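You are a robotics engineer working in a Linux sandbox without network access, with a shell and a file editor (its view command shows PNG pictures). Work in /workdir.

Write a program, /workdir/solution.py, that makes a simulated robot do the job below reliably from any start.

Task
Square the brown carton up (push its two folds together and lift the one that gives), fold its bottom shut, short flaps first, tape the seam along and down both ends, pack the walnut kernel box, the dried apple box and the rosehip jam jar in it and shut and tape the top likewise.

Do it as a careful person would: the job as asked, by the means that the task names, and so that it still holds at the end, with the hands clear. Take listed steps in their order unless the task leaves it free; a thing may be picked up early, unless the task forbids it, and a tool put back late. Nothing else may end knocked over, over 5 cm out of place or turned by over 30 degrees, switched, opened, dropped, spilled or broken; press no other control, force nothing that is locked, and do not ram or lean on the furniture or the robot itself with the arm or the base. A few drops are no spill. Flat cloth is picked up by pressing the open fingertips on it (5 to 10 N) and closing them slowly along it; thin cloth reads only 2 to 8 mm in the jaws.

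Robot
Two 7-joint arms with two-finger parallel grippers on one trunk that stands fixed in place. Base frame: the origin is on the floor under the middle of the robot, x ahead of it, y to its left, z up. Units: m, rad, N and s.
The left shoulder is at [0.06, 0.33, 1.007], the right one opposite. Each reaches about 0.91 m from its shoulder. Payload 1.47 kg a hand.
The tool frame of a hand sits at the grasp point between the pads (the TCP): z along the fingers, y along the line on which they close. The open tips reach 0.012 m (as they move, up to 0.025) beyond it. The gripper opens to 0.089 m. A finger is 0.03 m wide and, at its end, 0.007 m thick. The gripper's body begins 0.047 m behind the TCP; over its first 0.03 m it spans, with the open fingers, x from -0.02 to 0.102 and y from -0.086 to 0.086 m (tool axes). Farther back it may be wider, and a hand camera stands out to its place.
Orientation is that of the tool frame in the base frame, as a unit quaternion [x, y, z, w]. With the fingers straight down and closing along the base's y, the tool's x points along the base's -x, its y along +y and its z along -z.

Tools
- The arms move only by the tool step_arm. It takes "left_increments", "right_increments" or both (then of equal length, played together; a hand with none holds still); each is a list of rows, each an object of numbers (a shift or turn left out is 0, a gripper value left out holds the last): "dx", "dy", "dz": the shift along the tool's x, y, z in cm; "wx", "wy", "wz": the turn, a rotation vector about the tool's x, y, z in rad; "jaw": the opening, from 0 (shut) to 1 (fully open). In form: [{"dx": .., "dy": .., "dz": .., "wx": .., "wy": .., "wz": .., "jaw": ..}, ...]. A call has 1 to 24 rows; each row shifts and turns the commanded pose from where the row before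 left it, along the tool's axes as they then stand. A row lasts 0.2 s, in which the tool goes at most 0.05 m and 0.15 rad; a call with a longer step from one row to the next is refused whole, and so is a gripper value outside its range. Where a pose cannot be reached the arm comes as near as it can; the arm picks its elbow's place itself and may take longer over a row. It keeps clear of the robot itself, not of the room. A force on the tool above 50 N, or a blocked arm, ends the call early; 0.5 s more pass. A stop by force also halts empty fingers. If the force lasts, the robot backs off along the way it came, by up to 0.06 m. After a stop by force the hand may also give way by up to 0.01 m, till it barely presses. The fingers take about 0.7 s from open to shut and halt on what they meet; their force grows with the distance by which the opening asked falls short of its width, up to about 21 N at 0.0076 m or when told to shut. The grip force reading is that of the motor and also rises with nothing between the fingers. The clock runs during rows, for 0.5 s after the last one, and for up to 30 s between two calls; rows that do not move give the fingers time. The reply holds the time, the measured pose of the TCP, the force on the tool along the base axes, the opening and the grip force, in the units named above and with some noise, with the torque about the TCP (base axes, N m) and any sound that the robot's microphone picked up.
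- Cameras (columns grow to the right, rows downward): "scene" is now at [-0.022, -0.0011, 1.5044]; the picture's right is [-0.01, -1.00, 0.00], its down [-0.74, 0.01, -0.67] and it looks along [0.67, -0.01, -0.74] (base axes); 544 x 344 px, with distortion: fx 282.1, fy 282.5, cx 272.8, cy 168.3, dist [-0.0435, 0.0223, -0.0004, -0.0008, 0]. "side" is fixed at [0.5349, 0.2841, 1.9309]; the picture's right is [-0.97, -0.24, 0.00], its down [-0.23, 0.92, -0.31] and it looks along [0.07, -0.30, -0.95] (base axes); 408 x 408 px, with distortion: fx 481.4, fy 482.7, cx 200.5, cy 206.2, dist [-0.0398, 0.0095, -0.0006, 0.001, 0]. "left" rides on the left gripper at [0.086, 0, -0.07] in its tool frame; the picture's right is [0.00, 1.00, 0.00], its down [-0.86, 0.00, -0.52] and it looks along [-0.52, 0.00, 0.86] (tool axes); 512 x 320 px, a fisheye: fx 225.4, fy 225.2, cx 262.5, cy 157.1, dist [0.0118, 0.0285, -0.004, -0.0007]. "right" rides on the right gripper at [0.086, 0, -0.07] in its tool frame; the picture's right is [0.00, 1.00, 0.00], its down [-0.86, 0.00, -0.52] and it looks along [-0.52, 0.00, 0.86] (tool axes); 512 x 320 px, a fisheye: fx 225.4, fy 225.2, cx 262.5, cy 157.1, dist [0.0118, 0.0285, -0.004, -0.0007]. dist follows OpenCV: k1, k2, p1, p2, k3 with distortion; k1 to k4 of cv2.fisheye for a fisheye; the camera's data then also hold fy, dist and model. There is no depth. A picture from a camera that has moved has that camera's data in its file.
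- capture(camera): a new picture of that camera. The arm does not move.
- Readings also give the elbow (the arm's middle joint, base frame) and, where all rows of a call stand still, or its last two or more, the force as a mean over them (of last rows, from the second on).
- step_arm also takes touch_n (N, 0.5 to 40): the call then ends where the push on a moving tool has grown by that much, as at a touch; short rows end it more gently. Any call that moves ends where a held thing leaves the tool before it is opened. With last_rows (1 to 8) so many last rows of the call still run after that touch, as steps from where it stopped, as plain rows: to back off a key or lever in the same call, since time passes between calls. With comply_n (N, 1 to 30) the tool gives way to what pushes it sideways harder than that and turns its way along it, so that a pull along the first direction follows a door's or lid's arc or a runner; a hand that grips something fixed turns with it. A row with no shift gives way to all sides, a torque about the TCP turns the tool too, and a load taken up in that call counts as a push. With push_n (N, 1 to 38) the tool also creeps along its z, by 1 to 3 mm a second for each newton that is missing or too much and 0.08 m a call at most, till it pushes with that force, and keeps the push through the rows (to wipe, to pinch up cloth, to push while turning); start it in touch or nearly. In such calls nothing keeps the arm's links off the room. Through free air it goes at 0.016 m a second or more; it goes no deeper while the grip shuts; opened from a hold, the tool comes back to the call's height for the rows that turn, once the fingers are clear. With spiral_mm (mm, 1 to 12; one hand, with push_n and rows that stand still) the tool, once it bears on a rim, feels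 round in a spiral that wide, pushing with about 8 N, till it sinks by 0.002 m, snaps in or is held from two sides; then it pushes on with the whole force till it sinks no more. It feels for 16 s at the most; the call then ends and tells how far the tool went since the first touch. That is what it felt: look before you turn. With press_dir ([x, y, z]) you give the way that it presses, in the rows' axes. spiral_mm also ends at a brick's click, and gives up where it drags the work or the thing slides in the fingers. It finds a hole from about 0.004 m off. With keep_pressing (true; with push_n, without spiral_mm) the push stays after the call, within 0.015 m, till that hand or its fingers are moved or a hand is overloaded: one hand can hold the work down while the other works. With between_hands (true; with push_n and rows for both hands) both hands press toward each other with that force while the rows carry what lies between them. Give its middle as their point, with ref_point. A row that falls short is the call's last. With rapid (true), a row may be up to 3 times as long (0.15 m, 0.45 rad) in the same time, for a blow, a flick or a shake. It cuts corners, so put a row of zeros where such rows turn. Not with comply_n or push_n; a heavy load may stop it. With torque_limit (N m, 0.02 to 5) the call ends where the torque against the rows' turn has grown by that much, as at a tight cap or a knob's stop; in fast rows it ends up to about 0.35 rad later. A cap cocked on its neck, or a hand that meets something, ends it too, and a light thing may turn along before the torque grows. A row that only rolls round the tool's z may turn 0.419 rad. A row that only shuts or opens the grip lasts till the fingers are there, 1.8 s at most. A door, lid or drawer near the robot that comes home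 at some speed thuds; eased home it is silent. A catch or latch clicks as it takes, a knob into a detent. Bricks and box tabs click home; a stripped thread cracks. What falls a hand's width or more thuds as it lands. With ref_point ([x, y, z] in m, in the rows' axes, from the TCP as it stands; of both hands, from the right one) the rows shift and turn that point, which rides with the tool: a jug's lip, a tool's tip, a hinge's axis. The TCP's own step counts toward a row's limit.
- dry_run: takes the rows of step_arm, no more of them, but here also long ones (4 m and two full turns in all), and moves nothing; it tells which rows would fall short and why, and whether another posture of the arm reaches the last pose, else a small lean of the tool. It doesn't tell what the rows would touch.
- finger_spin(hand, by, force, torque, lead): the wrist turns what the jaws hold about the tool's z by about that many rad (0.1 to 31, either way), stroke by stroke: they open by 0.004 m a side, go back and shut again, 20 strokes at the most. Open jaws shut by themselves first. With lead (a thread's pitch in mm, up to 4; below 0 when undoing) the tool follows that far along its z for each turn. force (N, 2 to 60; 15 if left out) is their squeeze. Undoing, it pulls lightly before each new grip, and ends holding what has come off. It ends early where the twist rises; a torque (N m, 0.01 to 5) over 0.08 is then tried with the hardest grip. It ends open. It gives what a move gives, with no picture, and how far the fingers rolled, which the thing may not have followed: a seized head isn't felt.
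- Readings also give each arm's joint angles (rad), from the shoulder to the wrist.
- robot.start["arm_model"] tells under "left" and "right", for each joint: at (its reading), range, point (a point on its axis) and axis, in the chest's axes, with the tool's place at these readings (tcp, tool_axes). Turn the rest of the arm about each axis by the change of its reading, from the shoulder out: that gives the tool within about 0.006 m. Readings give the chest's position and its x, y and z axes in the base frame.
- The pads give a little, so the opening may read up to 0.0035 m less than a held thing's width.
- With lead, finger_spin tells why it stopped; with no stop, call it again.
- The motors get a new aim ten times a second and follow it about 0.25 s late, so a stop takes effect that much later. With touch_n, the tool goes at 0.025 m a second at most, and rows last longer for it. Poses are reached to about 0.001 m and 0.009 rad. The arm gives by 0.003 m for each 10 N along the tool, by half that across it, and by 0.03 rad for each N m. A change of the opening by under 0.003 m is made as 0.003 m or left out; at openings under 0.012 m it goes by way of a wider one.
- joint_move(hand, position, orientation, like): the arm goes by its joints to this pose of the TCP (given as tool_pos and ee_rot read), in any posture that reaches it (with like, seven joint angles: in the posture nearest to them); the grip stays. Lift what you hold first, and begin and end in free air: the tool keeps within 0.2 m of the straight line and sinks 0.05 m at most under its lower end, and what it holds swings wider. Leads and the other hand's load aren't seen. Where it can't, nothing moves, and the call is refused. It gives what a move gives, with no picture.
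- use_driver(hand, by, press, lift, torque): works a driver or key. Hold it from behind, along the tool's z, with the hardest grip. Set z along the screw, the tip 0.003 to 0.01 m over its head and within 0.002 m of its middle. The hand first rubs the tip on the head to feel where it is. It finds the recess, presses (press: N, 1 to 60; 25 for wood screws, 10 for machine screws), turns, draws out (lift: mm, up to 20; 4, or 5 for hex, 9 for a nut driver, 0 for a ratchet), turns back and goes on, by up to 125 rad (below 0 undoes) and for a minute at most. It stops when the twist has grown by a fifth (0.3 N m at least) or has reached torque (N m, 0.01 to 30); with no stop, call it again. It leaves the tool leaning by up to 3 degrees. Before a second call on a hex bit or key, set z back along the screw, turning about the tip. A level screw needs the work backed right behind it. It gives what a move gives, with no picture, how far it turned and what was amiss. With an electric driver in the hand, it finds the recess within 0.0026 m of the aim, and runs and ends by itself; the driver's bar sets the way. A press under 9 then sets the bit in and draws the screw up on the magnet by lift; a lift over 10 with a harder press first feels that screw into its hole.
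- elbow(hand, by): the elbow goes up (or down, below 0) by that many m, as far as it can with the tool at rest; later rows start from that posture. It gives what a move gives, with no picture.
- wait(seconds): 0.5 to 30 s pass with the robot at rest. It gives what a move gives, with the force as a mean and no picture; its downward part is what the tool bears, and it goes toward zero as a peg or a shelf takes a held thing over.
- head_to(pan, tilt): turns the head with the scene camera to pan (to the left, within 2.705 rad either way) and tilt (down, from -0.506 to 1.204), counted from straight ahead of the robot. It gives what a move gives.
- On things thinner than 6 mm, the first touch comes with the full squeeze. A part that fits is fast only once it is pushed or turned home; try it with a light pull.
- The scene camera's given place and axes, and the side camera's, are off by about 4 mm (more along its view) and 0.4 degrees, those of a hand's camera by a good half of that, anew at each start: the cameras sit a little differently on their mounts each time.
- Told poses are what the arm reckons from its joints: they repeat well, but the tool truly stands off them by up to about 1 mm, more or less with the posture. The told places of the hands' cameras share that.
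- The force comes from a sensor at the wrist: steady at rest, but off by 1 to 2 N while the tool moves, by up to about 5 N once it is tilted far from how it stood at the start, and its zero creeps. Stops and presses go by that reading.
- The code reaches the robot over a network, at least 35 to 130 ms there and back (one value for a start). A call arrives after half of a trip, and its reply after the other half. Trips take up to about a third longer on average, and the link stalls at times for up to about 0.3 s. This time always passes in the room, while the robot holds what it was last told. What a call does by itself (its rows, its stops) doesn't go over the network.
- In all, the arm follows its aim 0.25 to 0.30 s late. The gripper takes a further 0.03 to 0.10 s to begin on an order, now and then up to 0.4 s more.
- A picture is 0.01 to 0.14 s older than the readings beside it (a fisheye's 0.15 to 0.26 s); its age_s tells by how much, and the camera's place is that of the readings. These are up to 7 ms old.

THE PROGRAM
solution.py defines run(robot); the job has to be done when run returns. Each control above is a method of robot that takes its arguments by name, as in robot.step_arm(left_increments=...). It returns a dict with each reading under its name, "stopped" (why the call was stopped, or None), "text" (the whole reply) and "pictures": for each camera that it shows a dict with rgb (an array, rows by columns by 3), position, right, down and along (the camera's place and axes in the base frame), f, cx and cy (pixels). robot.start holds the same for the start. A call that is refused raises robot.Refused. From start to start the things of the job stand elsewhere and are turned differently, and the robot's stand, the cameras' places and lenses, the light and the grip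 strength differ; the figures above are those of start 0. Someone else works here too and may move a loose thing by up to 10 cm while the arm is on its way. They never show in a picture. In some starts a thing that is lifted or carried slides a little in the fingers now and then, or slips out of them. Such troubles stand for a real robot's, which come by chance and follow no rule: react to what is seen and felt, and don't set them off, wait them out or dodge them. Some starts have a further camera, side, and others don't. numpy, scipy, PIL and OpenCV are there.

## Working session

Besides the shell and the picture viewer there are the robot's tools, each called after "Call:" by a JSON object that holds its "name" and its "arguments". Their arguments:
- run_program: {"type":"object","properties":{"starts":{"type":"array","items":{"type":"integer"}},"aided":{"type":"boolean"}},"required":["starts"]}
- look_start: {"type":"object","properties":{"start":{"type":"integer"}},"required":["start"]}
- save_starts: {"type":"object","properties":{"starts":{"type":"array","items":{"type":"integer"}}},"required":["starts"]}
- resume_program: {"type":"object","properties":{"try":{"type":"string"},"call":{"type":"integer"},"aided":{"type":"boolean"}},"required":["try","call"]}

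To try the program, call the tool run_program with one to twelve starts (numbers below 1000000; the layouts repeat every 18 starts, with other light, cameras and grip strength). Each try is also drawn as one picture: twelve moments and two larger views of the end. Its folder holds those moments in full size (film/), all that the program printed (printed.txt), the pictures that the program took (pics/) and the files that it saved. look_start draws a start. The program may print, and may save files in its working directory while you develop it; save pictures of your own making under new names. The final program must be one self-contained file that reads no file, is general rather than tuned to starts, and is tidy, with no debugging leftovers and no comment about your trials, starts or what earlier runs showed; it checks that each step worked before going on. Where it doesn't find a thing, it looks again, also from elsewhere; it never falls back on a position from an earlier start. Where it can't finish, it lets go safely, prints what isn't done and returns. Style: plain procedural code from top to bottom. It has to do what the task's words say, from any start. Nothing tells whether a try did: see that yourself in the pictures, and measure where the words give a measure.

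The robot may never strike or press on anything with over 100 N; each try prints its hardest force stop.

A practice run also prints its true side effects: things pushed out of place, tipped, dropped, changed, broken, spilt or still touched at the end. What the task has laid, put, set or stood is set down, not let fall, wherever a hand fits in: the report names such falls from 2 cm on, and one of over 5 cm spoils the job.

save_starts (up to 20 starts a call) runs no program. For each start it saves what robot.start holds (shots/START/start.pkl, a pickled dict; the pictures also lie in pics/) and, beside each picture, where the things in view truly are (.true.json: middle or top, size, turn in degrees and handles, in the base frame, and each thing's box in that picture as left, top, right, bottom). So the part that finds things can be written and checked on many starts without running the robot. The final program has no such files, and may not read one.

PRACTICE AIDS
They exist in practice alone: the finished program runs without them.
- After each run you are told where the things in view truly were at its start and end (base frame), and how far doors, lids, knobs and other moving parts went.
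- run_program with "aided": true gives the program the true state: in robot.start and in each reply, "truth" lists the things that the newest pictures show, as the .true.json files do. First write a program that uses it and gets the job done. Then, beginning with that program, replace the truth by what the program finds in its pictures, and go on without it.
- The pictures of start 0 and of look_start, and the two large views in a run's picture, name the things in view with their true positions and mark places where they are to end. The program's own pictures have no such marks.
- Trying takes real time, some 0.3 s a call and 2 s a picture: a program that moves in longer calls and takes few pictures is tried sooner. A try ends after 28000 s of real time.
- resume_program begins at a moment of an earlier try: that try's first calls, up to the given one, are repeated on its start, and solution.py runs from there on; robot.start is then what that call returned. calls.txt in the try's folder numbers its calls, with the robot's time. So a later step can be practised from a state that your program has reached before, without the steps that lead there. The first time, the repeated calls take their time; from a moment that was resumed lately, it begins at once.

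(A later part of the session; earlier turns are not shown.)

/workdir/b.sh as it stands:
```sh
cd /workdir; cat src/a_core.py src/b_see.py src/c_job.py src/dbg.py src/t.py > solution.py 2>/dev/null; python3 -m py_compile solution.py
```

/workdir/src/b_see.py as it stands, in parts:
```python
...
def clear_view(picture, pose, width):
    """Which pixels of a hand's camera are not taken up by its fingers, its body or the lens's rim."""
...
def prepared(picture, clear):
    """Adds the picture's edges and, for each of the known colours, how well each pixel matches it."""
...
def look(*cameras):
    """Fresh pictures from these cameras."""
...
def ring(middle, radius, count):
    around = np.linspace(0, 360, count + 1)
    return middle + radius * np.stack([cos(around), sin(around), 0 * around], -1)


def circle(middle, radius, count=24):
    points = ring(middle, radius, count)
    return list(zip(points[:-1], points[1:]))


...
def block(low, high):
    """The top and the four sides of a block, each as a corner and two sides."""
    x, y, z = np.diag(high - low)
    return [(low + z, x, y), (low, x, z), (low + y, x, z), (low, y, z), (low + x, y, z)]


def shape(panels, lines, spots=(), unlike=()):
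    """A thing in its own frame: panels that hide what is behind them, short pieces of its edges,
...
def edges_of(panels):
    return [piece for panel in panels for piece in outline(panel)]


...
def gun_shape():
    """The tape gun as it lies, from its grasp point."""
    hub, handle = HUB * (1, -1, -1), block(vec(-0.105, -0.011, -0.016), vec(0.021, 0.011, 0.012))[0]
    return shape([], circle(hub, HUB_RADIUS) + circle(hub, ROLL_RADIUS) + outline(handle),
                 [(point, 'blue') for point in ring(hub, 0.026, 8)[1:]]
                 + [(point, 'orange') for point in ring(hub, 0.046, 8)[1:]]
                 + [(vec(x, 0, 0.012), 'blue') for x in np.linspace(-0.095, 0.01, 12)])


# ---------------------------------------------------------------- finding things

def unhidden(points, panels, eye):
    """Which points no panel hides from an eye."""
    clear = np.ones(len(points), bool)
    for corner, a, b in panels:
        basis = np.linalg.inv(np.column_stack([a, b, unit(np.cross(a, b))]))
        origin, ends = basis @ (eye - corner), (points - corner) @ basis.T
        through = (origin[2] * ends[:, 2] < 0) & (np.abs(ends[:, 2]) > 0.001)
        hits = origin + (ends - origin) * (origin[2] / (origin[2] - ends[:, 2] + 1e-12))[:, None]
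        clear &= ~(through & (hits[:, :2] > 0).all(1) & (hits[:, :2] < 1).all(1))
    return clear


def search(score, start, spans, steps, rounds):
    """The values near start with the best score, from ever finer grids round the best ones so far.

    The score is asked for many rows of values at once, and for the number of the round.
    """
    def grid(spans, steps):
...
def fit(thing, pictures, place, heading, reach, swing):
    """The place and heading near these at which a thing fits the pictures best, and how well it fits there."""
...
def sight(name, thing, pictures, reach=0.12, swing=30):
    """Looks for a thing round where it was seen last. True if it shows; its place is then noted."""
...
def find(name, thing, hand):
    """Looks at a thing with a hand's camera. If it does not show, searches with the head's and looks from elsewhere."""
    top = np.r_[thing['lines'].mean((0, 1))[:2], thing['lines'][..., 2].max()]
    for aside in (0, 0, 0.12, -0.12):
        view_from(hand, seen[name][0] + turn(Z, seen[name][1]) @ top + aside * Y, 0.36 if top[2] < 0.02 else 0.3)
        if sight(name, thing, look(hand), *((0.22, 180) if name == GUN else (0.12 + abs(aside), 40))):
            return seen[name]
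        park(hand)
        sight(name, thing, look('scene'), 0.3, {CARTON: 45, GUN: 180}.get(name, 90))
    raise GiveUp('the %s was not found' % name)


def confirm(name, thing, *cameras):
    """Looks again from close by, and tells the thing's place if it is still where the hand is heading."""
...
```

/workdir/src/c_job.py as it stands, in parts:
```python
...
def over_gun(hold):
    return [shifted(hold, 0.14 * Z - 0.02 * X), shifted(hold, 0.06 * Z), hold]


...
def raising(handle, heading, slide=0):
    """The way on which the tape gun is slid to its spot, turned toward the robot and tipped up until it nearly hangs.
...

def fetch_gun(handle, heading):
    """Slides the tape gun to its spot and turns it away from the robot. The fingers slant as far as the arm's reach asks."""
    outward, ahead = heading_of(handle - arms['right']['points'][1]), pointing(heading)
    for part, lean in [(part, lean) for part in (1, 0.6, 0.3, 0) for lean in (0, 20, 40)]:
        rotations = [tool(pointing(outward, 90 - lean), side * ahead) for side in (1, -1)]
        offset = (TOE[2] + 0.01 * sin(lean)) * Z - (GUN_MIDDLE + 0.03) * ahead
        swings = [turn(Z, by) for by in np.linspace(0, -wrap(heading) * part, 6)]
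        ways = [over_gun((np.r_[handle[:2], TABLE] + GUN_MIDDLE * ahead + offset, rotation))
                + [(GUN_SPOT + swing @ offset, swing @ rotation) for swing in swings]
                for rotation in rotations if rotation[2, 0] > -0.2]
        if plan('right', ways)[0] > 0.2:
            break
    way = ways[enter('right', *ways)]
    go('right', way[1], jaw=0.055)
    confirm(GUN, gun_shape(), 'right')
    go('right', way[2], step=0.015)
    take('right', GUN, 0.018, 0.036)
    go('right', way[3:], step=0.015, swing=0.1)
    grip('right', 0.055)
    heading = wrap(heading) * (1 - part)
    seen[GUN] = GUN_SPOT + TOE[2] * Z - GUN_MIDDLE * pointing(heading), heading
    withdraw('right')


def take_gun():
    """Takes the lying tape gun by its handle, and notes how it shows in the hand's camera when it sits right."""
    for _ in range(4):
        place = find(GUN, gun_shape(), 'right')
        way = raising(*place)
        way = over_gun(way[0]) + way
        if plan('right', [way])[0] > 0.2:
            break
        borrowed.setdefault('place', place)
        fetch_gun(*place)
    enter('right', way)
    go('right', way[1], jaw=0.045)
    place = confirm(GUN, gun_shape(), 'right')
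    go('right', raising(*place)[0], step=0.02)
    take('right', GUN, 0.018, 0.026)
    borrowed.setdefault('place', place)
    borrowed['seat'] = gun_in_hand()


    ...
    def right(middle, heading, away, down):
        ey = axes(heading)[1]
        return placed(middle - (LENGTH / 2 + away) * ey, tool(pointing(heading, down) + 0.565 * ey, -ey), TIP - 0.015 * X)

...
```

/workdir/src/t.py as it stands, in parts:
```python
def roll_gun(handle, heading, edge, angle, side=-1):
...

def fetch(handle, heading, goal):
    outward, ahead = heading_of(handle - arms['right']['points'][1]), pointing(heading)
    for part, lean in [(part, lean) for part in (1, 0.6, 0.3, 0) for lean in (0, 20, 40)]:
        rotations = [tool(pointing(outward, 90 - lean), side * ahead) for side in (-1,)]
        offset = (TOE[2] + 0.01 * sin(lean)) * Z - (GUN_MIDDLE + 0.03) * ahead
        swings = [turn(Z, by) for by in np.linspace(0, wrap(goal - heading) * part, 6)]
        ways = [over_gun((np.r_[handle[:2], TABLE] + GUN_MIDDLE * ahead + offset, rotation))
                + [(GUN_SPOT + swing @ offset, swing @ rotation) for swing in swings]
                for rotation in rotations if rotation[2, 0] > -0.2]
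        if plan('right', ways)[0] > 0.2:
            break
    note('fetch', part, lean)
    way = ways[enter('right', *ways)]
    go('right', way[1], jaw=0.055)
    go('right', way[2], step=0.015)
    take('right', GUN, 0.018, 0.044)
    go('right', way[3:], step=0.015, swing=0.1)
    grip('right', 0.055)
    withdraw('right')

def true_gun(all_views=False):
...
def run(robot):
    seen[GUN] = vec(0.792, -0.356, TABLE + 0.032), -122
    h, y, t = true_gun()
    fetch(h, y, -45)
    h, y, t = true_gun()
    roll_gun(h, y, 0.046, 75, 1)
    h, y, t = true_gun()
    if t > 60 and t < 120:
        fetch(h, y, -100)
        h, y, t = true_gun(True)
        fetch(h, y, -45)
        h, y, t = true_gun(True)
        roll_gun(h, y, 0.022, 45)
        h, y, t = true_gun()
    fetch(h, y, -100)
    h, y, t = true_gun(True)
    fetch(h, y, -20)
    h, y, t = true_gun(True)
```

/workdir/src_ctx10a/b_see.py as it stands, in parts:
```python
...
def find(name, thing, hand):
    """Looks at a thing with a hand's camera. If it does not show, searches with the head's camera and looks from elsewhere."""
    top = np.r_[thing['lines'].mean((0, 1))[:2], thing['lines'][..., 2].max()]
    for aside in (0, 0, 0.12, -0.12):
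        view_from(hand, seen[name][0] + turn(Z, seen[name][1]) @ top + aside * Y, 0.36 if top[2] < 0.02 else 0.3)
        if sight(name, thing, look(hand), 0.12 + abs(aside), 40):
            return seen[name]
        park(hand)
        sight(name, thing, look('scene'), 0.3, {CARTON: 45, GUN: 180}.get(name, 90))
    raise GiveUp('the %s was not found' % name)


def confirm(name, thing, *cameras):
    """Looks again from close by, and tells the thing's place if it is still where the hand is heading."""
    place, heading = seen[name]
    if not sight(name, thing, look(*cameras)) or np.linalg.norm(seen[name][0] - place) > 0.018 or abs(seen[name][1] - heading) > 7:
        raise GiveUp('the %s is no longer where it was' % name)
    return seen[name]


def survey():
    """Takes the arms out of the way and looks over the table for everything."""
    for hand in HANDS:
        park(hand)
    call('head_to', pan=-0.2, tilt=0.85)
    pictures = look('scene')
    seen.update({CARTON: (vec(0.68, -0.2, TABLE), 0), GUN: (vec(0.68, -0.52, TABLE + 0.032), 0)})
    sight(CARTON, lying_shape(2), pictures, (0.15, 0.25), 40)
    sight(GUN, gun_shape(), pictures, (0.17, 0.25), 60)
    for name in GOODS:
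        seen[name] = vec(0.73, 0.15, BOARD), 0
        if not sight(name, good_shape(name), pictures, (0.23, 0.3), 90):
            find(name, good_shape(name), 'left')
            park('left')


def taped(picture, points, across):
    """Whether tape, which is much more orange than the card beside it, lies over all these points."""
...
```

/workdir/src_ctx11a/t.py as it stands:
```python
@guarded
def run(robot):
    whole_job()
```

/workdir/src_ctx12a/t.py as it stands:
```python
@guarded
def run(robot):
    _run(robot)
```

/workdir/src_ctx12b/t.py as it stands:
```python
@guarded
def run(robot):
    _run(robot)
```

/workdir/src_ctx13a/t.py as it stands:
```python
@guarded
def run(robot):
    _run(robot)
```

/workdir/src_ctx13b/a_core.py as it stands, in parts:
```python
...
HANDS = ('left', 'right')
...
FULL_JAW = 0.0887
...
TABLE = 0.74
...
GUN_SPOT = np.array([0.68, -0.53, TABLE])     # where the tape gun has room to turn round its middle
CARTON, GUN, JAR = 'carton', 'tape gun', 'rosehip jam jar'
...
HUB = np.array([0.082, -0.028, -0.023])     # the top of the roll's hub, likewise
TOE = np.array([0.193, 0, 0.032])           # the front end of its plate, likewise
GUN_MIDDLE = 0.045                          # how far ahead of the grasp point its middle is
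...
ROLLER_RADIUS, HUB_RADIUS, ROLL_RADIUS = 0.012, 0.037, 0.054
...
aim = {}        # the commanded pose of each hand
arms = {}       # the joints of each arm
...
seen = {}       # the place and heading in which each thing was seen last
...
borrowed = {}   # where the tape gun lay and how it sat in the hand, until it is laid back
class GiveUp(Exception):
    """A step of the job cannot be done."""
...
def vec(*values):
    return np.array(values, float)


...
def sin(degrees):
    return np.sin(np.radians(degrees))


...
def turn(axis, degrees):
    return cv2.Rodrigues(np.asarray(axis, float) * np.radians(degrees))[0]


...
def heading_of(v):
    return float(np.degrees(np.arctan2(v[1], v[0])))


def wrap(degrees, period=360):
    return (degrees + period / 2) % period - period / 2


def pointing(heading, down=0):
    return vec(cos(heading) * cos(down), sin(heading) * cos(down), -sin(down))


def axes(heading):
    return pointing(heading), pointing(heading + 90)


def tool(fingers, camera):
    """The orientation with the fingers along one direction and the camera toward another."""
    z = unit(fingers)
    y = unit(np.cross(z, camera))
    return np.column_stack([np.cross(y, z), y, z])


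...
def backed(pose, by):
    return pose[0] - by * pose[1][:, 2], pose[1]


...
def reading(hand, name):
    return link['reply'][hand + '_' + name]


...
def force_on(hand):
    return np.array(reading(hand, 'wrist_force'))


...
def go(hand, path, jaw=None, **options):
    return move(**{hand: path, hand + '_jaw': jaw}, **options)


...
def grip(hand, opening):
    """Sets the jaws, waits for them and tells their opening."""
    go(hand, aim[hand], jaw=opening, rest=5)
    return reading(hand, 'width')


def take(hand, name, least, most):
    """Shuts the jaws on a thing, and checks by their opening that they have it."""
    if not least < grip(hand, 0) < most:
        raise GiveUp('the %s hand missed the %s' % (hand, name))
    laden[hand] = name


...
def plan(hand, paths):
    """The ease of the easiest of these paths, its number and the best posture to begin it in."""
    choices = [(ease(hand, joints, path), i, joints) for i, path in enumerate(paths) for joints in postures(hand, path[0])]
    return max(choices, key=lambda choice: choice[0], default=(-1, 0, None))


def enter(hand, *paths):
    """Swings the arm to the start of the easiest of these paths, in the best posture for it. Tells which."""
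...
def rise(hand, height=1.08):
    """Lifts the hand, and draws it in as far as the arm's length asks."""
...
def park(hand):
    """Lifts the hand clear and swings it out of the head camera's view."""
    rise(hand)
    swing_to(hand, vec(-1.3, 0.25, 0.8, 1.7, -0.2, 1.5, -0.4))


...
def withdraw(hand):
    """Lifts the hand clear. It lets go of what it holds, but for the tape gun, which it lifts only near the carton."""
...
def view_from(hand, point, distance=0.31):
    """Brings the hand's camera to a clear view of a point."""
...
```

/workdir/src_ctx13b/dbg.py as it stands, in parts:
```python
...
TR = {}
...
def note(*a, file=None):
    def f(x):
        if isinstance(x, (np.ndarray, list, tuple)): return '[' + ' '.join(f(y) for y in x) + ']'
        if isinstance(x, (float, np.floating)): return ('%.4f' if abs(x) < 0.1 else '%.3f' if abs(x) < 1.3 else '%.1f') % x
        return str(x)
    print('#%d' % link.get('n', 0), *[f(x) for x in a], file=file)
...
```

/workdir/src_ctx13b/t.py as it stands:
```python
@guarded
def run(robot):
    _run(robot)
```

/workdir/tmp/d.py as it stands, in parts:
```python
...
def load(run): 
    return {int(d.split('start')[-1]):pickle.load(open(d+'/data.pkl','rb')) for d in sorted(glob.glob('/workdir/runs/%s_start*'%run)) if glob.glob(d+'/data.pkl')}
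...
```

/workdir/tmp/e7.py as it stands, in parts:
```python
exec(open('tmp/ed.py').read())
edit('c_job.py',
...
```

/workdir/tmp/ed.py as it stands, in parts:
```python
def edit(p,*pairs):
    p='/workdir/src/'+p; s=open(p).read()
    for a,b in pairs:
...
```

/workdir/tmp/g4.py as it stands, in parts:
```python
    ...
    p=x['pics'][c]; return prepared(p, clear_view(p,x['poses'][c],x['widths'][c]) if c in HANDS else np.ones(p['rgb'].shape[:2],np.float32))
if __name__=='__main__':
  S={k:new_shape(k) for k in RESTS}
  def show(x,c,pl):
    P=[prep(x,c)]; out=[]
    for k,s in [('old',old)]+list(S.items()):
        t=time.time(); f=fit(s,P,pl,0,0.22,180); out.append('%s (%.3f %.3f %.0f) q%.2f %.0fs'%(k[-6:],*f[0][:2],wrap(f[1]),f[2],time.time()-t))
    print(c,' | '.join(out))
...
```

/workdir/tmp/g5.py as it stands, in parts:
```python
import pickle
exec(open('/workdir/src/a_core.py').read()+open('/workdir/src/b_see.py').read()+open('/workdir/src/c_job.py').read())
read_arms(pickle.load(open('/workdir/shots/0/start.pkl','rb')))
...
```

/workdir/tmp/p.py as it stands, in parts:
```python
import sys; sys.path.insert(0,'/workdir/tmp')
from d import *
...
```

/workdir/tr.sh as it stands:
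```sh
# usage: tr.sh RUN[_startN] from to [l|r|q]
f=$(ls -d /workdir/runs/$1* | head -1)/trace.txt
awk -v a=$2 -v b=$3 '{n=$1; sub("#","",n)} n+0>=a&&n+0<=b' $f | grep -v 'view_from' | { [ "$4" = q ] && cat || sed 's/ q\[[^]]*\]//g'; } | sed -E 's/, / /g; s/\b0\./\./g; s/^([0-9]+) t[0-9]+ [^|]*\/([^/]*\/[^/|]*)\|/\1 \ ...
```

```bash
cd /workdir && python3 - <<'E'
s=open('src/t.py').read()
s=s.replace("def fetch(handle, heading, goal):","def fetch(handle, heading, goal, sides=(-1,)):").replace("for side in (-1,)]","for side in sides]")
s=s.replace("""    fetch(h, y, -45)
    h, y, t = true_gun()
    roll_gun(h, y, 0.046, 75, 1)""","""    fetch(h, y, -45, (1,))
    h, y, t = true_gun()
    roll_gun(h, y, 0.046, 75, 1)""")
open('src/t.py','w').write(s)
E
sh b.sh
```

```text
(no output)
```

Call:
{"name": "resume_program", "arguments": {"try": "100_start80", "call": 224, "aided": true}}

```text
start 80: the program ran to its end; ended at 430 s after 27 calls; force stops 0; side effects: parcel back bottom is still touched; parcel front bottom is still touched; picture: runs/102_start80/film.png
truly, at the start (base frame, m): brown carton middle [0.632, -0.267, 0.742], turned -62.0 degrees; walnut kernel box middle [0.71, 0.066, 0.769], turned 35.0 degrees; brown carton inside top [0.594, -0.286, 0.813], turned -62.0 degrees; dried apple box middle [0.765, -0.012, 0.767], turned 40.0 degrees; rosehip jam jar middle [0.658, 0.142, 0.781], turned 45.0 degrees; brown carton left bottom flap middle [0.547, -0.277, 0.748], turned to 0.0 degrees (shut 90.0, open 0.0); brown carton front bottom flap middle [0.557, -0.306, 0.742], turned to 0.0 degrees (shut 90.0, open 0.0); brown carton left wall middle [0.618, -0.24, 0.748], turned to 2.0 degrees (shut 90.0, open 0.0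); brown carton back bottom flap middle [0.622, -0.43, 0.751], turned to 0.0 degrees (shut 90.0, open 0.0); brown carton back wall middle [0.697, -0.391, 0.751], turned to 178.0 degrees (shut 90.0, open 0.0); brown carton left top flap middle [0.688, -0.203, 0.748], turned to 0.0 degrees (shut 90.0, open 0.0); brown carton front top flap middle [0.706, -0.228, 0.742], turned to 0.0 degrees (shut 90.0, open 0.0)
truly, at the end (base frame, m): brown carton middle [0.59, -0.247, 0.859], turned -23.0 degrees; walnut kernel box middle [0.71, 0.066, 0.769], turned 35.0 degrees; brown carton inside top [0.618, -0.181, 0.901], turned -23.0 degrees; dried apple box middle [0.765, -0.012, 0.767], turned 40.0 degrees; rosehip jam jar middle [0.658, 0.142, 0.781], turned 45.0 degrees; brown carton left bottom flap middle [0.559, -0.158, 0.904], turned to 89.5 degrees (shut 90.0, open 0.0); brown carton left wall middle [0.527, -0.142, 0.859], turned to 87.2 degrees (shut 90.0, open 0.0); brown carton front bottom flap middle [0.604, -0.214, 0.911], turned to 83.0 degrees (shut 90.0, open 0.0); brown carton back bottom flap middle [0.638, -0.15, 0.911], turned to 84.1 degrees (shut 90.0, open 0.0); brown carton back wall middle [0.651, -0.117, 0.859], turned to 92.8 degrees (shut 90.0, open 0.0); brown carton right bottom flap middle [0.682, -0.206, 0.904], turned to 89.5 degrees (shut 90.0, open 0.0); brown carton left top flap middle [0.527, -0.142, 0.779], turned to 0.0 degrees (shut 90.0, open 0.0); brown carton front top flap middle [0.59, -0.247, 0.775], turned to 0.3 degrees (shut 90.0, open 0.0); brown carton right wall middle [0.715, -0.221, 0.859], turned to 87.2 degrees (shut 90.0, open 0.0); brown carton right top flap middle [0.714, -0.221, 0.779], turned to 1.2 degrees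 (shut 90.0, open 0.0); blue tape gun middle [0.667, -0.325, 0.768], turned -1.0 degrees
truly, parts that move: brown carton left bottom flap turns from 90 (shut) to 0 (open) degrees: 0 at the start, 0 to 89.5 on the way, 89.5 at the end; brown carton front bottom flap turns from 90 (shut) to 0 (open) degrees: 0 at the start, 0 to 86.1 on the way, 83 at the end; brown carton left wall turns from 90 (shut) to 0 (open) degrees: 2 at the start, 2 to 87.8 on the way, 87.2 at the end; brown carton back bottom flap turns from 90 (shut) to 0 (open) degrees: 0 at the start, 0 to 86.2 on the way, 84.1 at the end; brown carton back wall turns from 90 (shut) to 0 (open) degrees: 178 at the start, 92.2 to 178 on the way, 92.8 at the end; brown carton left top flap turns from 90 (shut) to 0 (open) degrees: 0 at the start, 0 to 0 on the way, 0 at the end; brown carton front top flap turns from 90 (shut) to 0 (open) degrees: 0 at the start, 0 to 0.3 on the way, 0.3 at the end; brown carton right bottom flap turns from 90 (shut) to 0 (open) degrees: 89.5 at the start, 89.5 to 89.5 on the way, 89.5 at the end
#4 [0.680 -0.513 0.769] 0.0000 0 [0.587 -0.530 0.769]
#4 fetch 1 0
#17 [0.692 -0.518 0.769] -45.0 0 [0.614 -0.464 0.769]
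#23 rolled [-0.100 0.800 -5.3] 0.0219
#27 !! true_gun:1876/view_from:488 joint_move heard: thud stopped (right hand): the held thing left the tool; the commanded pose is now the measured one F [-1.000 1.000 5.0] [-0.0000 0.0000 -1.000]
#27 GIVEUP the arms were stopped: stopped (right hand): the held thing left the tool; the commanded pose is now the measured one
```

```bash
cd /workdir && sh tr.sh 102_start80 20 28 r; ls runs/102_start80/film | head -20
```

```text
20 t412 roll_gun:1845 | [.627 -.478 .833] F[.1 .2 -.8] w0.0549
21 t414 roll_gun:1846 | [.626 -.477 .772] F[-.1 .2 -.6] w0.0549
22 t416 roll_gun:1847/take:340 | [.626 -.477 .772] F[-.5 .0 -1.1] w0.0219
23 t422 roll_gun:1848 | [.581 -.523 .792] F[-.1 .8 -5.3] w0.0219
24 t424 roll_gun:1850 | [.584 -.519 .8] F[2.9 5.4 7.9] w0.0588
25 t426 roll_gun:1851 | [.546 -.557 .805] F[.0 .8 -3.0] w0.0603
26 t428 roll_gun:1852 | [.546 -.557 1.08] F[-.4 .8 -4.9] w0.0615
#27 heard: thud
00_381s.png
01_381s.png
02_403s.png
03_403s.png
04_403s.png
05_403s.png
06_426s.png
07_426s.png
08_426s.png
09_426s.png
10_430s.png
11_430s.png
```

View /workdir/runs/102_start80/film.png

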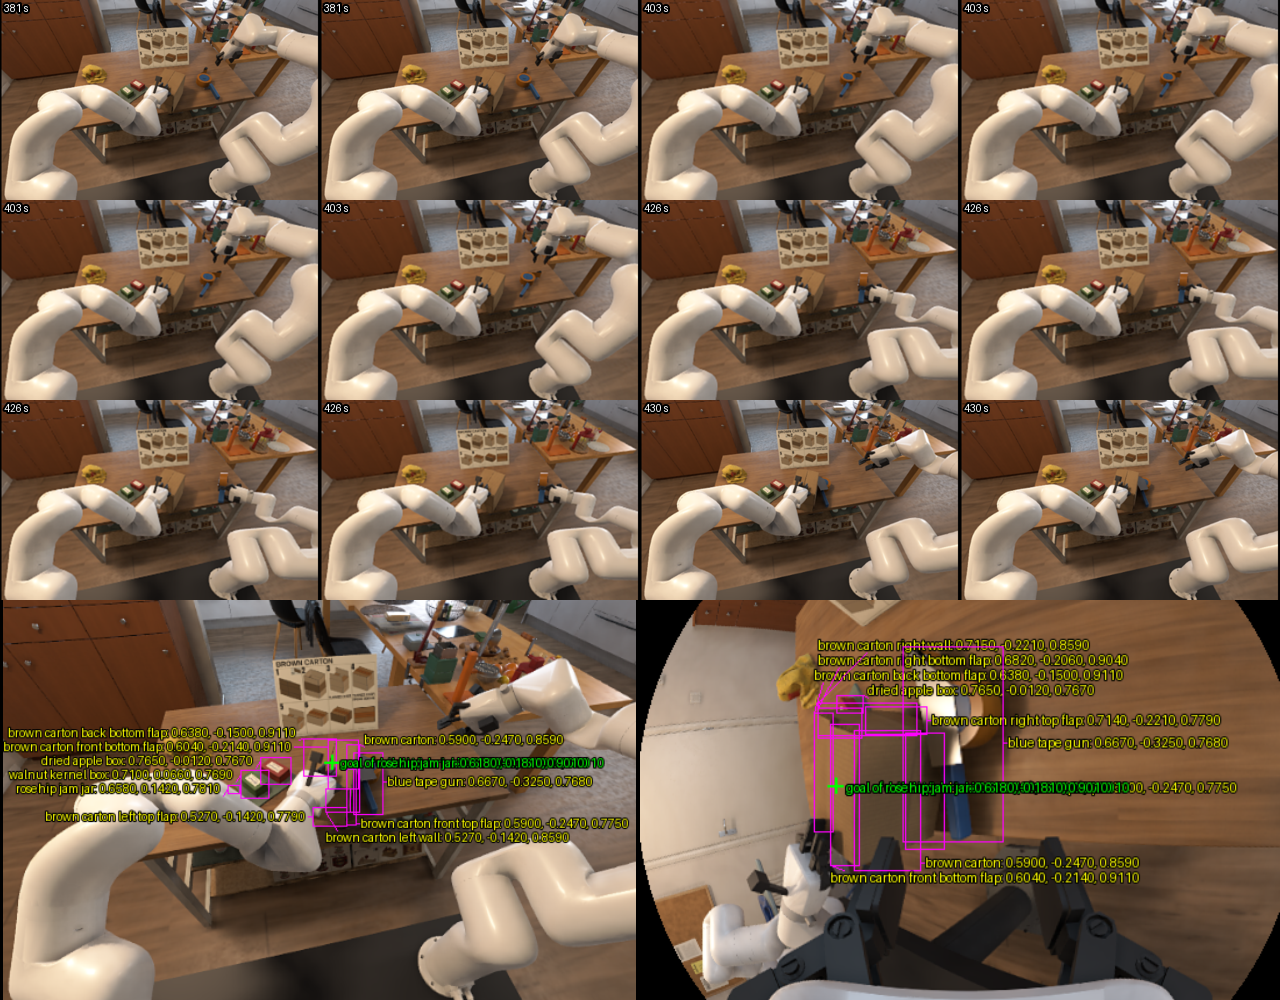

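```bash
cd /workdir && cat > src/t.py <<'E'
def rolled_over(hold, middle, heading, skew, angle):
    ahead, aside = axes(heading)
    pivot = np.r_[middle[:2], TABLE] - 0.15 * ahead - 0.014 * aside
    swings = [turn(pointing(heading - skew), a) for a in np.linspace(0, angle, 5)]
    return [(pivot + swing @ (hold[0] - pivot), swing @ hold[1]) for swing in swings]

def fetch(handle, heading, goal):
    ahead = pointing(heading)
    rotation = tool(-Z, -ahead)
    offset = TOE[2] * Z - (GUN_MIDDLE + 0.03) * ahead
    swings = [turn(Z, by) for by in np.linspace(0, wrap(goal - heading), 6)]
    way = over_gun((np.r_[handle[:2], TABLE] + GUN_MIDDLE * ahead + offset, rotation)) + [(GUN_SPOT + swing @ offset, swing @ rotation) for swing in swings]
    enter('right', way + rolled_over(way[-1], GUN_SPOT, goal, 22, 70))
    go('right', way[1], jaw=0.055)
    look('right')
    go('right', way[2], step=0.015)
    take('right', GUN, 0.018, 0.044)
    go('right', way[3:], step=0.015, swing=0.1)
    w = reading('right', 'width')
    go('right', rolled_over(way[-1], GUN_SPOT, goal, *((22, 70) if w < 0.027 else (3, 40))), step=0.012, swing=0.08, rest=2)
    note('rolled', w, force_on('right'), reading('right', 'width'))
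    grip('right', 0.06)
    note(force_on('right'))
    go('right', backed(aim['right'], 0.06), step=0.008, rest=2)
    note(force_on('right'))
    rise('right')

def true_gun(at, all_views=False):
    for i, off in enumerate([(0, 0), (0.02, 0.12), (0.02, -0.12)][:3 if all_views else 1]):
        view_from('right', at + vec(*off, 0.05), 0.33)
        go('right', aim['right'], jaw=FULL_JAW, rest=3)
        look('right')
        if 'blue tape gun' in TR: g = TR['blue tape gun']
    if all_views:
        park('right'); look('scene')
    note(g['centre'], g['yaw'], g['tilt'], g['handles'][0])
    h = np.array(g['handles'][0]) + 0.048 * pointing(g['yaw'])
    return vec(h[0], h[1], TABLE + 0.032), g['yaw'], g['tilt']

@guarded
def run(robot):
    seen[GUN] = vec(0.792, -0.356, TABLE + 0.032), -122
    h, y, t = true_gun(vec(0.66, -0.35, TABLE), True)
    for _ in range(3):
        if t < 20: break
        fetch(h, y, -60)
        h, y, t = true_gun(GUN_SPOT, True)
E
sh b.sh
```

```text
(no output)
```

Call:
{"name": "resume_program", "arguments": {"try": "102_start80", "call": 251, "aided": true}}

```text
start 80: the program ran to its end; ended at 559 s after 82 calls; force stops 0; side effects: parcel back bottom is still touched; parcel front bottom is still touched; picture: runs/103_start80/film.png
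truly, at the start (base frame, m): brown carton middle [0.632, -0.267, 0.742], turned -62.0 degrees; walnut kernel box middle [0.71, 0.066, 0.769], turned 35.0 degrees; brown carton inside top [0.594, -0.286, 0.813], turned -62.0 degrees; dried apple box middle [0.765, -0.012, 0.767], turned 40.0 degrees; rosehip jam jar middle [0.658, 0.142, 0.781], turned 45.0 degrees; brown carton left bottom flap middle [0.547, -0.277, 0.748], turned to 0.0 degrees (shut 90.0, open 0.0); brown carton front bottom flap middle [0.557, -0.306, 0.742], turned to 0.0 degrees (shut 90.0, open 0.0); brown carton left wall middle [0.618, -0.24, 0.748], turned to 2.0 degrees (shut 90.0, open 0.0); brown carton back bottom flap middle [0.622, -0.43, 0.751], turned to 0.0 degrees (shut 90.0, open 0.0); brown carton back wall middle [0.697, -0.391, 0.751], turned to 178.0 degrees (shut 90.0, open 0.0); brown carton left top flap middle [0.688, -0.203, 0.748], turned to 0.0 degrees (shut 90.0, open 0.0); brown carton front top flap middle [0.706, -0.228, 0.742], turned to 0.0 degrees (shut 90.0, open 0.0)
truly, at the end (base frame, m): brown carton middle [0.601, -0.237, 0.859], turned -18.0 degrees; walnut kernel box middle [0.71, 0.066, 0.769], turned 35.0 degrees; brown carton inside top [0.623, -0.169, 0.901], turned -18.0 degrees; dried apple box middle [0.765, -0.012, 0.767], turned 40.0 degrees; rosehip jam jar middle [0.658, 0.142, 0.781], turned 45.0 degrees; brown carton left bottom flap middle [0.563, -0.151, 0.904], turned to 89.4 degrees (shut 90.0, open 0.0); brown carton left wall middle [0.53, -0.138, 0.859], turned to 87.2 degrees (shut 90.0, open 0.0); brown carton front bottom flap middle [0.612, -0.204, 0.913], turned to 80.7 degrees (shut 90.0, open 0.0); brown carton back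 bottom flap middle [0.641, -0.137, 0.911], turned to 83.8 degrees (shut 90.0, open 0.0); brown carton back wall middle [0.652, -0.103, 0.859], turned to 92.8 degrees (shut 90.0, open 0.0); brown carton right bottom flap middle [0.69, -0.189, 0.904], turned to 89.5 degrees (shut 90.0, open 0.0); brown carton left top flap middle [0.53, -0.138, 0.779], turned to 0.0 degrees (shut 90.0, open 0.0); brown carton front top flap middle [0.601, -0.236, 0.775], turned to 2.2 degrees (shut 90.0, open 0.0); brown carton right wall middle [0.723, -0.202, 0.859], turned to 87.2 degrees (shut 90.0, open 0.0); brown carton right top flap middle [0.722, -0.202, 0.779], turned to 1.0 degrees (shut 90.0, open 0.0); blue tape gun middle [0.593, -0.555, 0.769], turned -60.0 degrees
truly, parts that move: brown carton left bottom flap turns from 90 (shut) to 0 (open) degrees: 0 at the start, 0 to 89.5 on the way, 89.4 at the end; brown carton front bottom flap turns from 90 (shut) to 0 (open) degrees: 0 at the start, 0 to 86.1 on the way, 80.7 at the end; brown carton left wall turns from 90 (shut) to 0 (open) degrees: 2 at the start, 2 to 87.8 on the way, 87.2 at the end; brown carton back bottom flap turns from 90 (shut) to 0 (open) degrees: 0 at the start, 0 to 86.2 on the way, 83.8 at the end; brown carton back wall turns from 90 (shut) to 0 (open) degrees: 178 at the start, 92.2 to 178 on the way, 92.8 at the end; brown carton left top flap turns from 90 (shut) to 0 (open) degrees: 0 at the start, 0 to 0 on the way, 0 at the end; brown carton front top flap turns from 90 (shut) to 0 (open) degrees: 0 at the start, -0.9 to 2.4 on the way, 2.2 at the end; brown carton right bottom flap turns from 90 (shut) to 0 (open) degrees: 89.5 at the start, 89.5 to 89.5 on the way, 89.5 at the end
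#16 [0.668 -0.325 0.769] -1.000 180 [0.574 -0.306 0.769]
#28 rolled 0.0219 [0.0000 0.700 -5.3] 0.0219
#29 [1.200 1.5 2.0]
#30 [0.200 0.800 -0.800]
#50 [0.589 -0.551 0.789] -83.0 90 [0.577 -0.458 0.772]
#60 rolled 0.0336 [-0.200 1.7 1.000] 0.0336
#61 [2.0 -0.700 0.600]
#62 [-0.400 1.000 -2.3]
#82 [0.593 -0.555 0.769] -60.0 0 [0.530 -0.484 0.769]
#82 DONE
```

```bash
cd /workdir && cat > tmp/g6.py <<'E'
import sys,time; sys.path.insert(0,'/workdir/tmp')
from d import *
exec(open('/workdir/src/a_core.py').read()+open('/workdir/src/b_see.py').read())
def toppled_shape(roll, pitch, height):
    hub = HUB * (1, -1, -1)
    handle = block(vec(-0.105, -0.011, -0.016), vec(0.021, 0.011, 0.012))
    handle.append((handle[0][0] - 0.028 * Z, *handle[0][1:]))
    core = block(hub - vec(0.037, 0.037, 0.05), hub + vec(0.037, 0.037, -0.002))
    plate = vec(0.005, -0.035, -0.03), 0.18 * X, 0.1 * Y
    thing = shape(handle + core + [plate], circle(hub, HUB_RADIUS) + circle(hub, ROLL_RADIUS) + edges_of(handle),
                 [(point, 'blue') for point in ring(hub, 0.026, 8)[1:]]
                 + [(point, 'orange') for point in ring(hub, 0.046, 8)[1:]]
                 + [(point, 'orange') for depth in (0.012, 0.038) for point in ring(hub - depth * Z, ROLL_RADIUS, 12)[1:]]
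                 + [(corner + part * a + b / 2, 'blue') for corner, a, b in [handle[i] for i in (0, 1, 2, 5)] for part in np.linspace(0.08, 0.92, 12)])
    rotation, lift = turn(Y, -pitch) @ turn(X, roll), (height - TOE[2]) * Z
    panels = thing['panels'] @ rotation.T
    panels[:, 0] += lift
    return dict(thing, panels=panels, lines=thing['lines'] @ rotation.T + lift, spots=thing['spots'] @ rotation.T + lift)
def prep(x,c):
    p=x['pics'][c]; return prepared(p, clear_view(p,x['poses'][c],x['widths'][c]) if c in HANDS else np.ones(p['rgb'].shape[:2],np.float32))
def truth(x):
    g=x['truth'].get('blue tape gun')
    if not g: return ''
    h=np.array(g['handles'][0])+0.048*pointing(g['yaw'])
    return '(%.3f %.3f %.0f) tilt %d'%(h[0],h[1],g['yaw'],g['tilt'])
if __name__=='__main__':
  S=dict(flat=gun_shape(),edge=toppled_shape(-90,22,0.05),down=toppled_shape(180,3,0.021))
  for x in load('103')[80]:
    c=list(x['pics'])[0]; P=[prep(x,c)]; out=[]
    for k,s in S.items():
        f=fit(s,P,vec(0.66,-0.42,TABLE+0.032),0,0.22,180); out.append('%s (%.3f %.3f %.0f) q%.2f'%(k,*f[0][:2],wrap(f[1]),f[2]))
    print(x['n'],c,truth(x),' | '.join(out))
E
python3 tmp/g6.py; python3 tmp/p.py 103 80 0 22 240 3
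```

```text
4 right (0.622 -0.307 -1) tilt 180 flat (0.616 -0.334 -21) q0.62 | edge (0.613 -0.305 -7) q0.61 | down (0.615 -0.305 -1) q1.34
8 right (0.622 -0.307 -1) tilt 180 flat (0.615 -0.333 -21) q0.60 | edge (0.522 -0.300 170) q0.46 | down (0.515 -0.314 180) q0.88
12 right (0.622 -0.307 -1) tilt 180 flat (0.615 -0.334 -21) q0.62 | edge (0.525 -0.317 -170) q0.99 | down (0.618 -0.303 -1) q1.40
16 scene (0.622 -0.307 -1) tilt 180 flat (0.510 -0.295 177) q0.62 | edge (0.575 -0.294 164) q0.42 | down (0.527 -0.305 176) q0.90
23 right (0.622 -0.307 -1) tilt 180 flat (0.623 -0.307 -1) q0.83 | edge (0.629 -0.309 -2) q0.83 | down (0.629 -0.307 -1) q1.42
38 right (0.583 -0.506 -83) tilt 90 flat (0.568 -0.514 -93) q0.69 | edge (0.582 -0.501 -83) q1.10 | down (0.571 -0.416 93) q0.96
42 right (0.583 -0.506 -83) tilt 90 flat (0.570 -0.506 -93) q0.87 | edge (0.582 -0.499 -82) q1.18 | down (0.572 -0.508 -90) q1.15
46 right (0.583 -0.506 -83) tilt 90 flat (0.569 -0.505 -94) q0.71 | edge (0.582 -0.503 -82) q1.08 | down (0.578 -0.514 -83) q1.11
50 scene (0.583 -0.506 -83) tilt 90 flat (0.585 -0.490 -70) q0.70 | edge (0.584 -0.494 -83) q1.21 | down (0.595 -0.498 -73) q0.99
56 right (0.583 -0.506 -83) tilt 90 flat (0.580 -0.536 -85) q0.65 | edge (0.585 -0.507 -82) q1.00 | down (0.599 -0.545 -80) q0.83
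70 right (0.554 -0.526 -60) tilt 0 flat (0.552 -0.524 -61) q1.55 | edge (0.553 -0.523 -51) q0.82 | down (0.545 -0.522 -58) q1.16
74 right (0.554 -0.526 -60) tilt 0 flat (0.552 -0.524 -60) q1.43 | edge (0.557 -0.521 -49) q0.89 | down (0.505 -0.455 119) q1.11
78 right (0.554 -0.526 -60) tilt 0 flat (0.553 -0.524 -60) q1.53 | edge (0.557 -0.519 -56) q0.63 | down (0.547 -0.519 -58) q1.12
82 scene (0.554 -0.526 -60) tilt 0 flat (0.549 -0.518 -59) q1.21 | edge (0.544 -0.510 -71) q0.71 | down (0.556 -0.518 -63) q0.88
```

View /workdir/tmp/a.png

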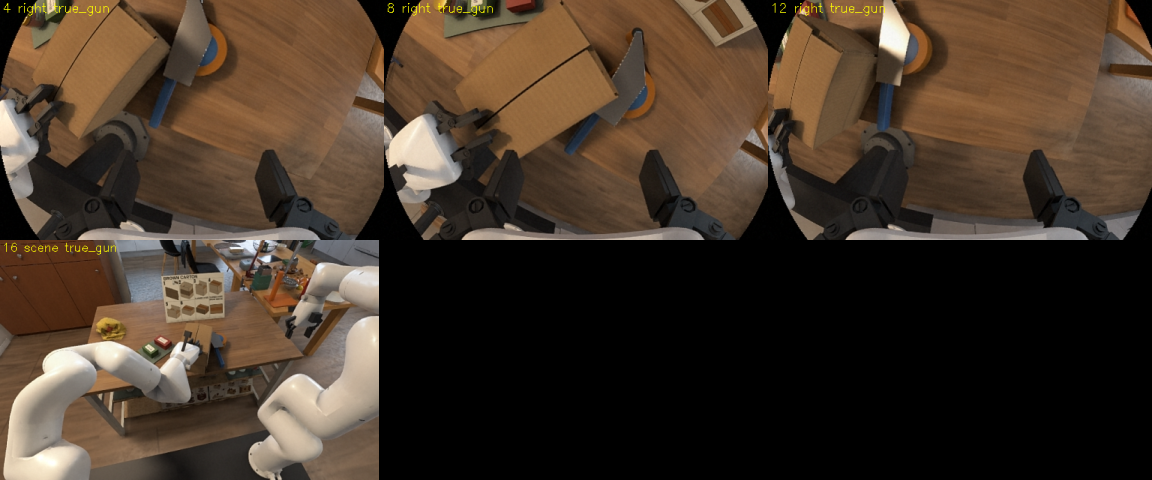

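```bash
cd /workdir && cp -r src src_ctx14a && python3 - <<'E'
exec(open('tmp/ed.py').read())
edit('b_see.py',("""                 + [(vec(x, 0, 0.012), 'blue') for x in np.linspace(-0.095, 0.01, 12)])
""","""                 + [(vec(x, 0, 0.012), 'blue') for x in np.linspace(-0.095, 0.01, 12)])


def toppled_shape(roll, pitch, height):
    \"\"\"The tape gun when it has rolled over, with its head raised by a pitch and its grasp point at a height.\"\"\"
    faces = [HUB * (1, -1, -1) - depth * Z for depth in (0, 0.05)]
    handle = block(vec(-0.105, -0.011, -0.016), vec(0.021, 0.011, 0.012))
    handle.append((handle[0][0] - 0.028 * Z, *handle[0][1:]))
    core = block(faces[1] - vec(0.037, 0.037, -0.002), faces[0] + vec(0.037, 0.037, -0.002))
    plate = vec(0.005, -0.03, -0.03), 0.18 * X, 0.055 * Y
    paint = [(face, radius, colour) for face in faces for radius, colour in ((0.026, 'blue'), (0.046, 'orange'))] \\
        + [(faces[0] - depth * Z, ROLL_RADIUS, 'orange') for depth in (0.012, 0.038)]
    thing = shape(handle + core + [plate],
                  edges_of(handle) + [piece for face in faces for radius in (HUB_RADIUS, ROLL_RADIUS)
                                      for piece in circle(face, radius)],
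                  [(point, colour) for middle, radius, colour in paint for point in ring(middle, radius, 14)[1:]]
                  + [(corner + part * a + b / 2, 'blue') for corner, a, b in handle if a[0]
                     for part in np.linspace(0.08, 0.8, 12)])
    rotation, lift = turn(Y, -pitch) @ turn(X, roll), (height - TOE[2]) * Z
    return dict(thing, panels=thing['panels'] @ rotation.T + np.outer((1, 0, 0), lift),
                lines=thing['lines'] @ rotation.T + lift, spots=thing['spots'] @ rotation.T + lift)
"""))
E
python3 - <<'E'
s=open('/workdir/tmp/g6.py').read()
a=s.index('def toppled_shape'); b=s.index('def prep')
s=s[:a]+s[b:]
s=s.replace("for x in load('103')[80]:","for x in load('103')[80]+load('098')[80]+load('099')[80]:")
open('/workdir/tmp/g6.py','w').write(s)
E
python3 tmp/g6.py
```

```text
4 right (0.622 -0.307 -1) tilt 180 flat (0.616 -0.334 -21) q0.62 | edge (0.616 -0.314 -10) q0.56 | down (0.623 -0.307 -2) q1.19
8 right (0.622 -0.307 -1) tilt 180 flat (0.615 -0.333 -21) q0.60 | edge (0.603 -0.325 -7) q0.43 | down (0.620 -0.312 2) q1.07
12 right (0.622 -0.307 -1) tilt 180 flat (0.615 -0.334 -21) q0.62 | edge (0.523 -0.315 -172) q0.83 | down (0.622 -0.305 -2) q1.11
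16 scene (0.622 -0.307 -1) tilt 180 flat (0.510 -0.295 177) q0.62 | edge (0.575 -0.290 158) q0.28 | down (0.622 -0.307 3) q0.66
23 right (0.622 -0.307 -1) tilt 180 flat (0.623 -0.307 -1) q0.83 | edge (0.625 -0.310 -2) q0.70 | down (0.627 -0.307 -0) q1.13
38 right (0.583 -0.506 -83) tilt 90 flat (0.568 -0.514 -93) q0.69 | edge (0.582 -0.501 -83) q1.00 | down (0.593 -0.497 -69) q0.71
42 right (0.583 -0.506 -83) tilt 90 flat (0.570 -0.506 -93) q0.87 | edge (0.582 -0.502 -83) q1.16 | down (0.586 -0.507 -75) q0.70
46 right (0.583 -0.506 -83) tilt 90 flat (0.569 -0.505 -94) q0.71 | edge (0.582 -0.501 -82) q1.01 | down (0.588 -0.501 -70) q0.77
50 scene (0.583 -0.506 -83) tilt 90 flat (0.585 -0.490 -70) q0.70 | edge (0.585 -0.499 -84) q0.93 | down (0.601 -0.501 -69) q0.66
56 right (0.583 -0.506 -83) tilt 90 flat (0.580 -0.536 -85) q0.65 | edge (0.584 -0.518 -76) q0.66 | down (0.583 -0.460 100) q0.59
70 right (0.554 -0.526 -60) tilt 0 flat (0.552 -0.524 -61) q1.55 | edge (0.554 -0.518 -49) q0.76 | down (0.564 -0.515 -33) q1.16
74 right (0.554 -0.526 -60) tilt 0 flat (0.552 -0.524 -60) q1.43 | edge (0.557 -0.521 -49) q0.83 | down (0.694 -0.620 174) q0.75
78 right (0.554 -0.526 -60) tilt 0 flat (0.553 -0.524 -60) q1.53 | edge (0.553 -0.511 -50) q0.67 | down (0.572 -0.505 -39) q1.15
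82 scene (0.554 -0.526 -60) tilt 0 flat (0.549 -0.518 -59) q1.21 | edge (0.603 -0.541 133) q0.55 | down (0.559 -0.520 -62) q0.62
4 right (0.792 -0.357 -122) tilt 90 flat (0.780 -0.361 -122) q0.63 | edge (0.792 -0.357 -122) q0.97 | down (0.809 -0.374 -104) q0.76
8 right (0.792 -0.357 -122) tilt 90 flat (0.782 -0.361 -121) q0.62 | edge (0.792 -0.357 -122) q1.07 | down (0.802 -0.372 -111) q0.74
12 right (0.792 -0.357 -122) tilt 90 flat (0.783 -0.352 -127) q0.60 | edge (0.791 -0.355 -122) q0.91 | down (0.800 -0.365 -107) q0.71
16 right (0.792 -0.357 -122) tilt 90 flat (0.753 -0.419 -117) q0.44 | edge (0.772 -0.419 -111) q0.55 | down (0.698 -0.492 72) q0.50
20 scene  flat (0.780 -0.469 115) q0.41 | edge (0.665 -0.460 28) q0.22 | down (0.792 -0.515 124) q0.35
16 right (0.652 -0.498 -52) tilt 90 flat (0.640 -0.497 -54) q0.62 | edge (0.650 -0.495 -52) q0.96 | down (0.667 -0.487 -37) q0.74
20 right (0.652 -0.498 -52) tilt 90 flat (0.641 -0.511 -63) q0.76 | edge (0.648 -0.494 -52) q1.07 | down (0.657 -0.487 -39) q0.70
24 right (0.652 -0.498 -52) tilt 90 flat (0.666 -0.530 -49) q0.52 | edge (0.658 -0.504 -53) q0.81 | down (0.697 -0.504 -28) q0.62
29 right (0.652 -0.498 -52) tilt 90 flat (0.641 -0.505 -50) q0.73 | edge (0.648 -0.493 -53) q0.99 | down (0.655 -0.497 -48) q0.57
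35 right (0.652 -0.498 -52) tilt 90 flat (0.640 -0.491 -69) q0.72 | edge (0.650 -0.494 -52) q1.11 | down (0.653 -0.503 -51) q0.73
39 scene (0.652 -0.498 -52) tilt 90 flat (0.658 -0.503 -50) q0.72 | edge (0.657 -0.492 -51) q0.77 | down (0.611 -0.430 129) q0.58
```

```bash
cd /workdir && python3 - <<'E'
exec(open('tmp/ed.py').read())
edit('b_see.py',("""        if sight(name, thing, look(hand), *((0.22, 180) if name == GUN else (0.12 + abs(aside), 40))):
            return seen[name]
        park(hand)
        sight(name, thing, look('scene'), 0.3, {CARTON: 45, GUN: 180}.get(name, 90))
    raise GiveUp('the %s was not found' % name)
""","""        if sight(name, thing, look(hand), 0.12 + abs(aside), 40):
            return seen[name]
        park(hand)
        sight(name, thing, look('scene'), 0.3, 45 if name == CARTON else 90)
    raise GiveUp('the %s was not found' % name)


def find_gun():
    \"\"\"Finds the tape gun likewise. True if it lies flat. That it has toppled is believed only when two looks agree.\"\"\"
    shapes, toppled = (gun_shape(), toppled_shape(-90, 22, 0.05), toppled_shape(180, 3, 0.021)), []

    def shows(pictures, reach, least):
        place, heading, clarity = max((fit(thing, pictures, *seen[GUN], reach, 180) for thing in shapes), key=lambda f: f[2])
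        note('shows', place, heading, clarity)
        if clarity > least:
            seen[GUN] = place, heading
        return clarity > least

    for aside in (0, 0, 0.12, -0.12, 0):
        view_from('right', seen[GUN][0] + turn(Z, seen[GUN][1]) @ vec(0.04, 0.02, 0.023) + aside * Y, 0.3)
        pictures = look('right')
        if sight(GUN, shapes[0], pictures, 0.22, 180):
            return True
        if shows(pictures, 0.22, 0.8):
            if any(np.linalg.norm(seen[GUN][0] - place) < 0.02 for place in toppled):
                return False
            toppled.append(seen[GUN][0])
        else:
            park('right')
            shows(look('scene'), 0.3, 0.48)
    raise GiveUp('the tape gun was not found')
"""))
edit('c_job.py',(("def fetch_gun(handle, heading):","    enter('right', way)\n    go('right', way[1], jaw=0.045)"),'''def rolled_over(hold, skew, angle):
    """The way on which the hand rolls the toppled tape gun to its right, about a line on the table from the handle's end."""
    ahead, aside = axes(heading_of(hold[1][:, 0]) + 180)
    pivot = np.r_[hold[0][:2], TABLE] - 0.075 * ahead - 0.014 * aside
    swings = [turn(turn(Z, -skew) @ ahead, by) for by in np.linspace(0, angle, 5)]
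    return [(pivot + swing @ (hold[0] - pivot), swing @ hold[1]) for swing in swings]


def fetch_gun(flat):
    """Slides the tape gun to its spot and turns it away from the robot. The fingers slant as far as the arm's reach asks.

    If it does not lie flat, it is rolled on to its next side there. The jaws tell whether it stands on edge.
    """
    handle, heading = seen[GUN]
    outward, ahead = heading_of(handle - arms['right']['points'][1]), pointing(heading)
    spot, goal, sides = (GUN_SPOT, 0, (1, -1)) if flat else (GUN_SPOT + 0.04 * pointing(30), -60, (-1,))
    for part, lean in [(part, lean) for part in (1, 0.6, 0.3, 0) for lean in (0, 20, 40)]:
        rotations = [tool(pointing(outward, 90 - lean), side * ahead) for side in sides]
        offset = (TOE[2] + 0.01 * sin(lean)) * Z - (GUN_MIDDLE + 0.03) * ahead
        swings = [turn(Z, by) for by in np.linspace(0, wrap(goal - heading) * part, 6)]
        ways = [over_gun((np.r_[handle[:2], TABLE] + GUN_MIDDLE * ahead + offset, rotation))
                + [(spot + swing @ offset, swing @ rotation) for swing in swings]
                for rotation in rotations if rotation[2, 0] > -0.2]
        rolls = not flat and part == 1 and not lean
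        whole_ways = [way + rolled_over(way[-1], 22, 70) * rolls for way in ways]
        if plan('right', whole_ways)[0] > 0.2:
            break
    note('fetch', flat, part, lean)
    way = ways[enter('right', *whole_ways)]
    go('right', way[1], jaw=0.055)
    if flat:
        confirm(GUN, gun_shape(), 'right')
    go('right', way[2], step=0.015)
    take('right', GUN, 0.018, 0.044)
    go('right', way[3:], step=0.015, swing=0.1)
    if rolls:
        on_edge = reading('right', 'width') > 0.027
        go('right', rolled_over(way[-1], *((3, 40) if on_edge else (22, 70))), step=0.012, swing=0.08, rest=2)
    grip('right', 0.06)
    heading += wrap(goal - heading) * part
    seen[GUN] = spot + TOE[2] * Z - GUN_MIDDLE * pointing(heading) - 0.08 * rolls * axes(heading)[1], heading
    go('right', backed(aim['right'], 0.06), step=0.008)
    withdraw('right')


def take_gun():
    """Takes the lying tape gun by its handle, and notes how it shows in the hand's camera when it sits right."""
    for _ in range(7):
        flat = find_gun()
        way = raising(*seen[GUN])
        way = over_gun(way[0]) + way
        if flat and plan('right', [way])[0] > 0.2:
            break
        borrowed.setdefault('place', seen[GUN])
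        fetch_gun(flat)
    else:
        raise GiveUp('the tape gun cannot be got at')
'''))
edit('a_core.py',("""    if not least < grip(hand, 0) < most:
        raise""","""    width = grip(hand, 0)
    if not least < width < most:
        grip(hand, width + 0.014)
        raise"""))
E
cat tmp/ed.py; grep -n "raise GiveUp('the tape gun cannot" -A8 src/c_job.py
```

```text
def edit(p,*pairs):
    p='/workdir/src/'+p; s=open(p).read()
    for a,b in pairs:
        if isinstance(a,tuple): i=s.index(a[0]); a=s[i:s.index(a[1],i)] if a[1] else s[i:]
        assert a in s,a
        s=s.replace(a,b)
    open(p,'w').write(s)
357:        raise GiveUp('the tape gun cannot be got at')
358-    enter('right', way)
359-    go('right', way[1], jaw=0.045)
360-    place = confirm(GUN, gun_shape(), 'right')
361-    go('right', raising(*place)[0], step=0.02)
362-    take('right', GUN, 0.018, 0.026)
363-    borrowed.setdefault('place', place)
364-    borrowed['seat'] = gun_in_hand()
365-
```

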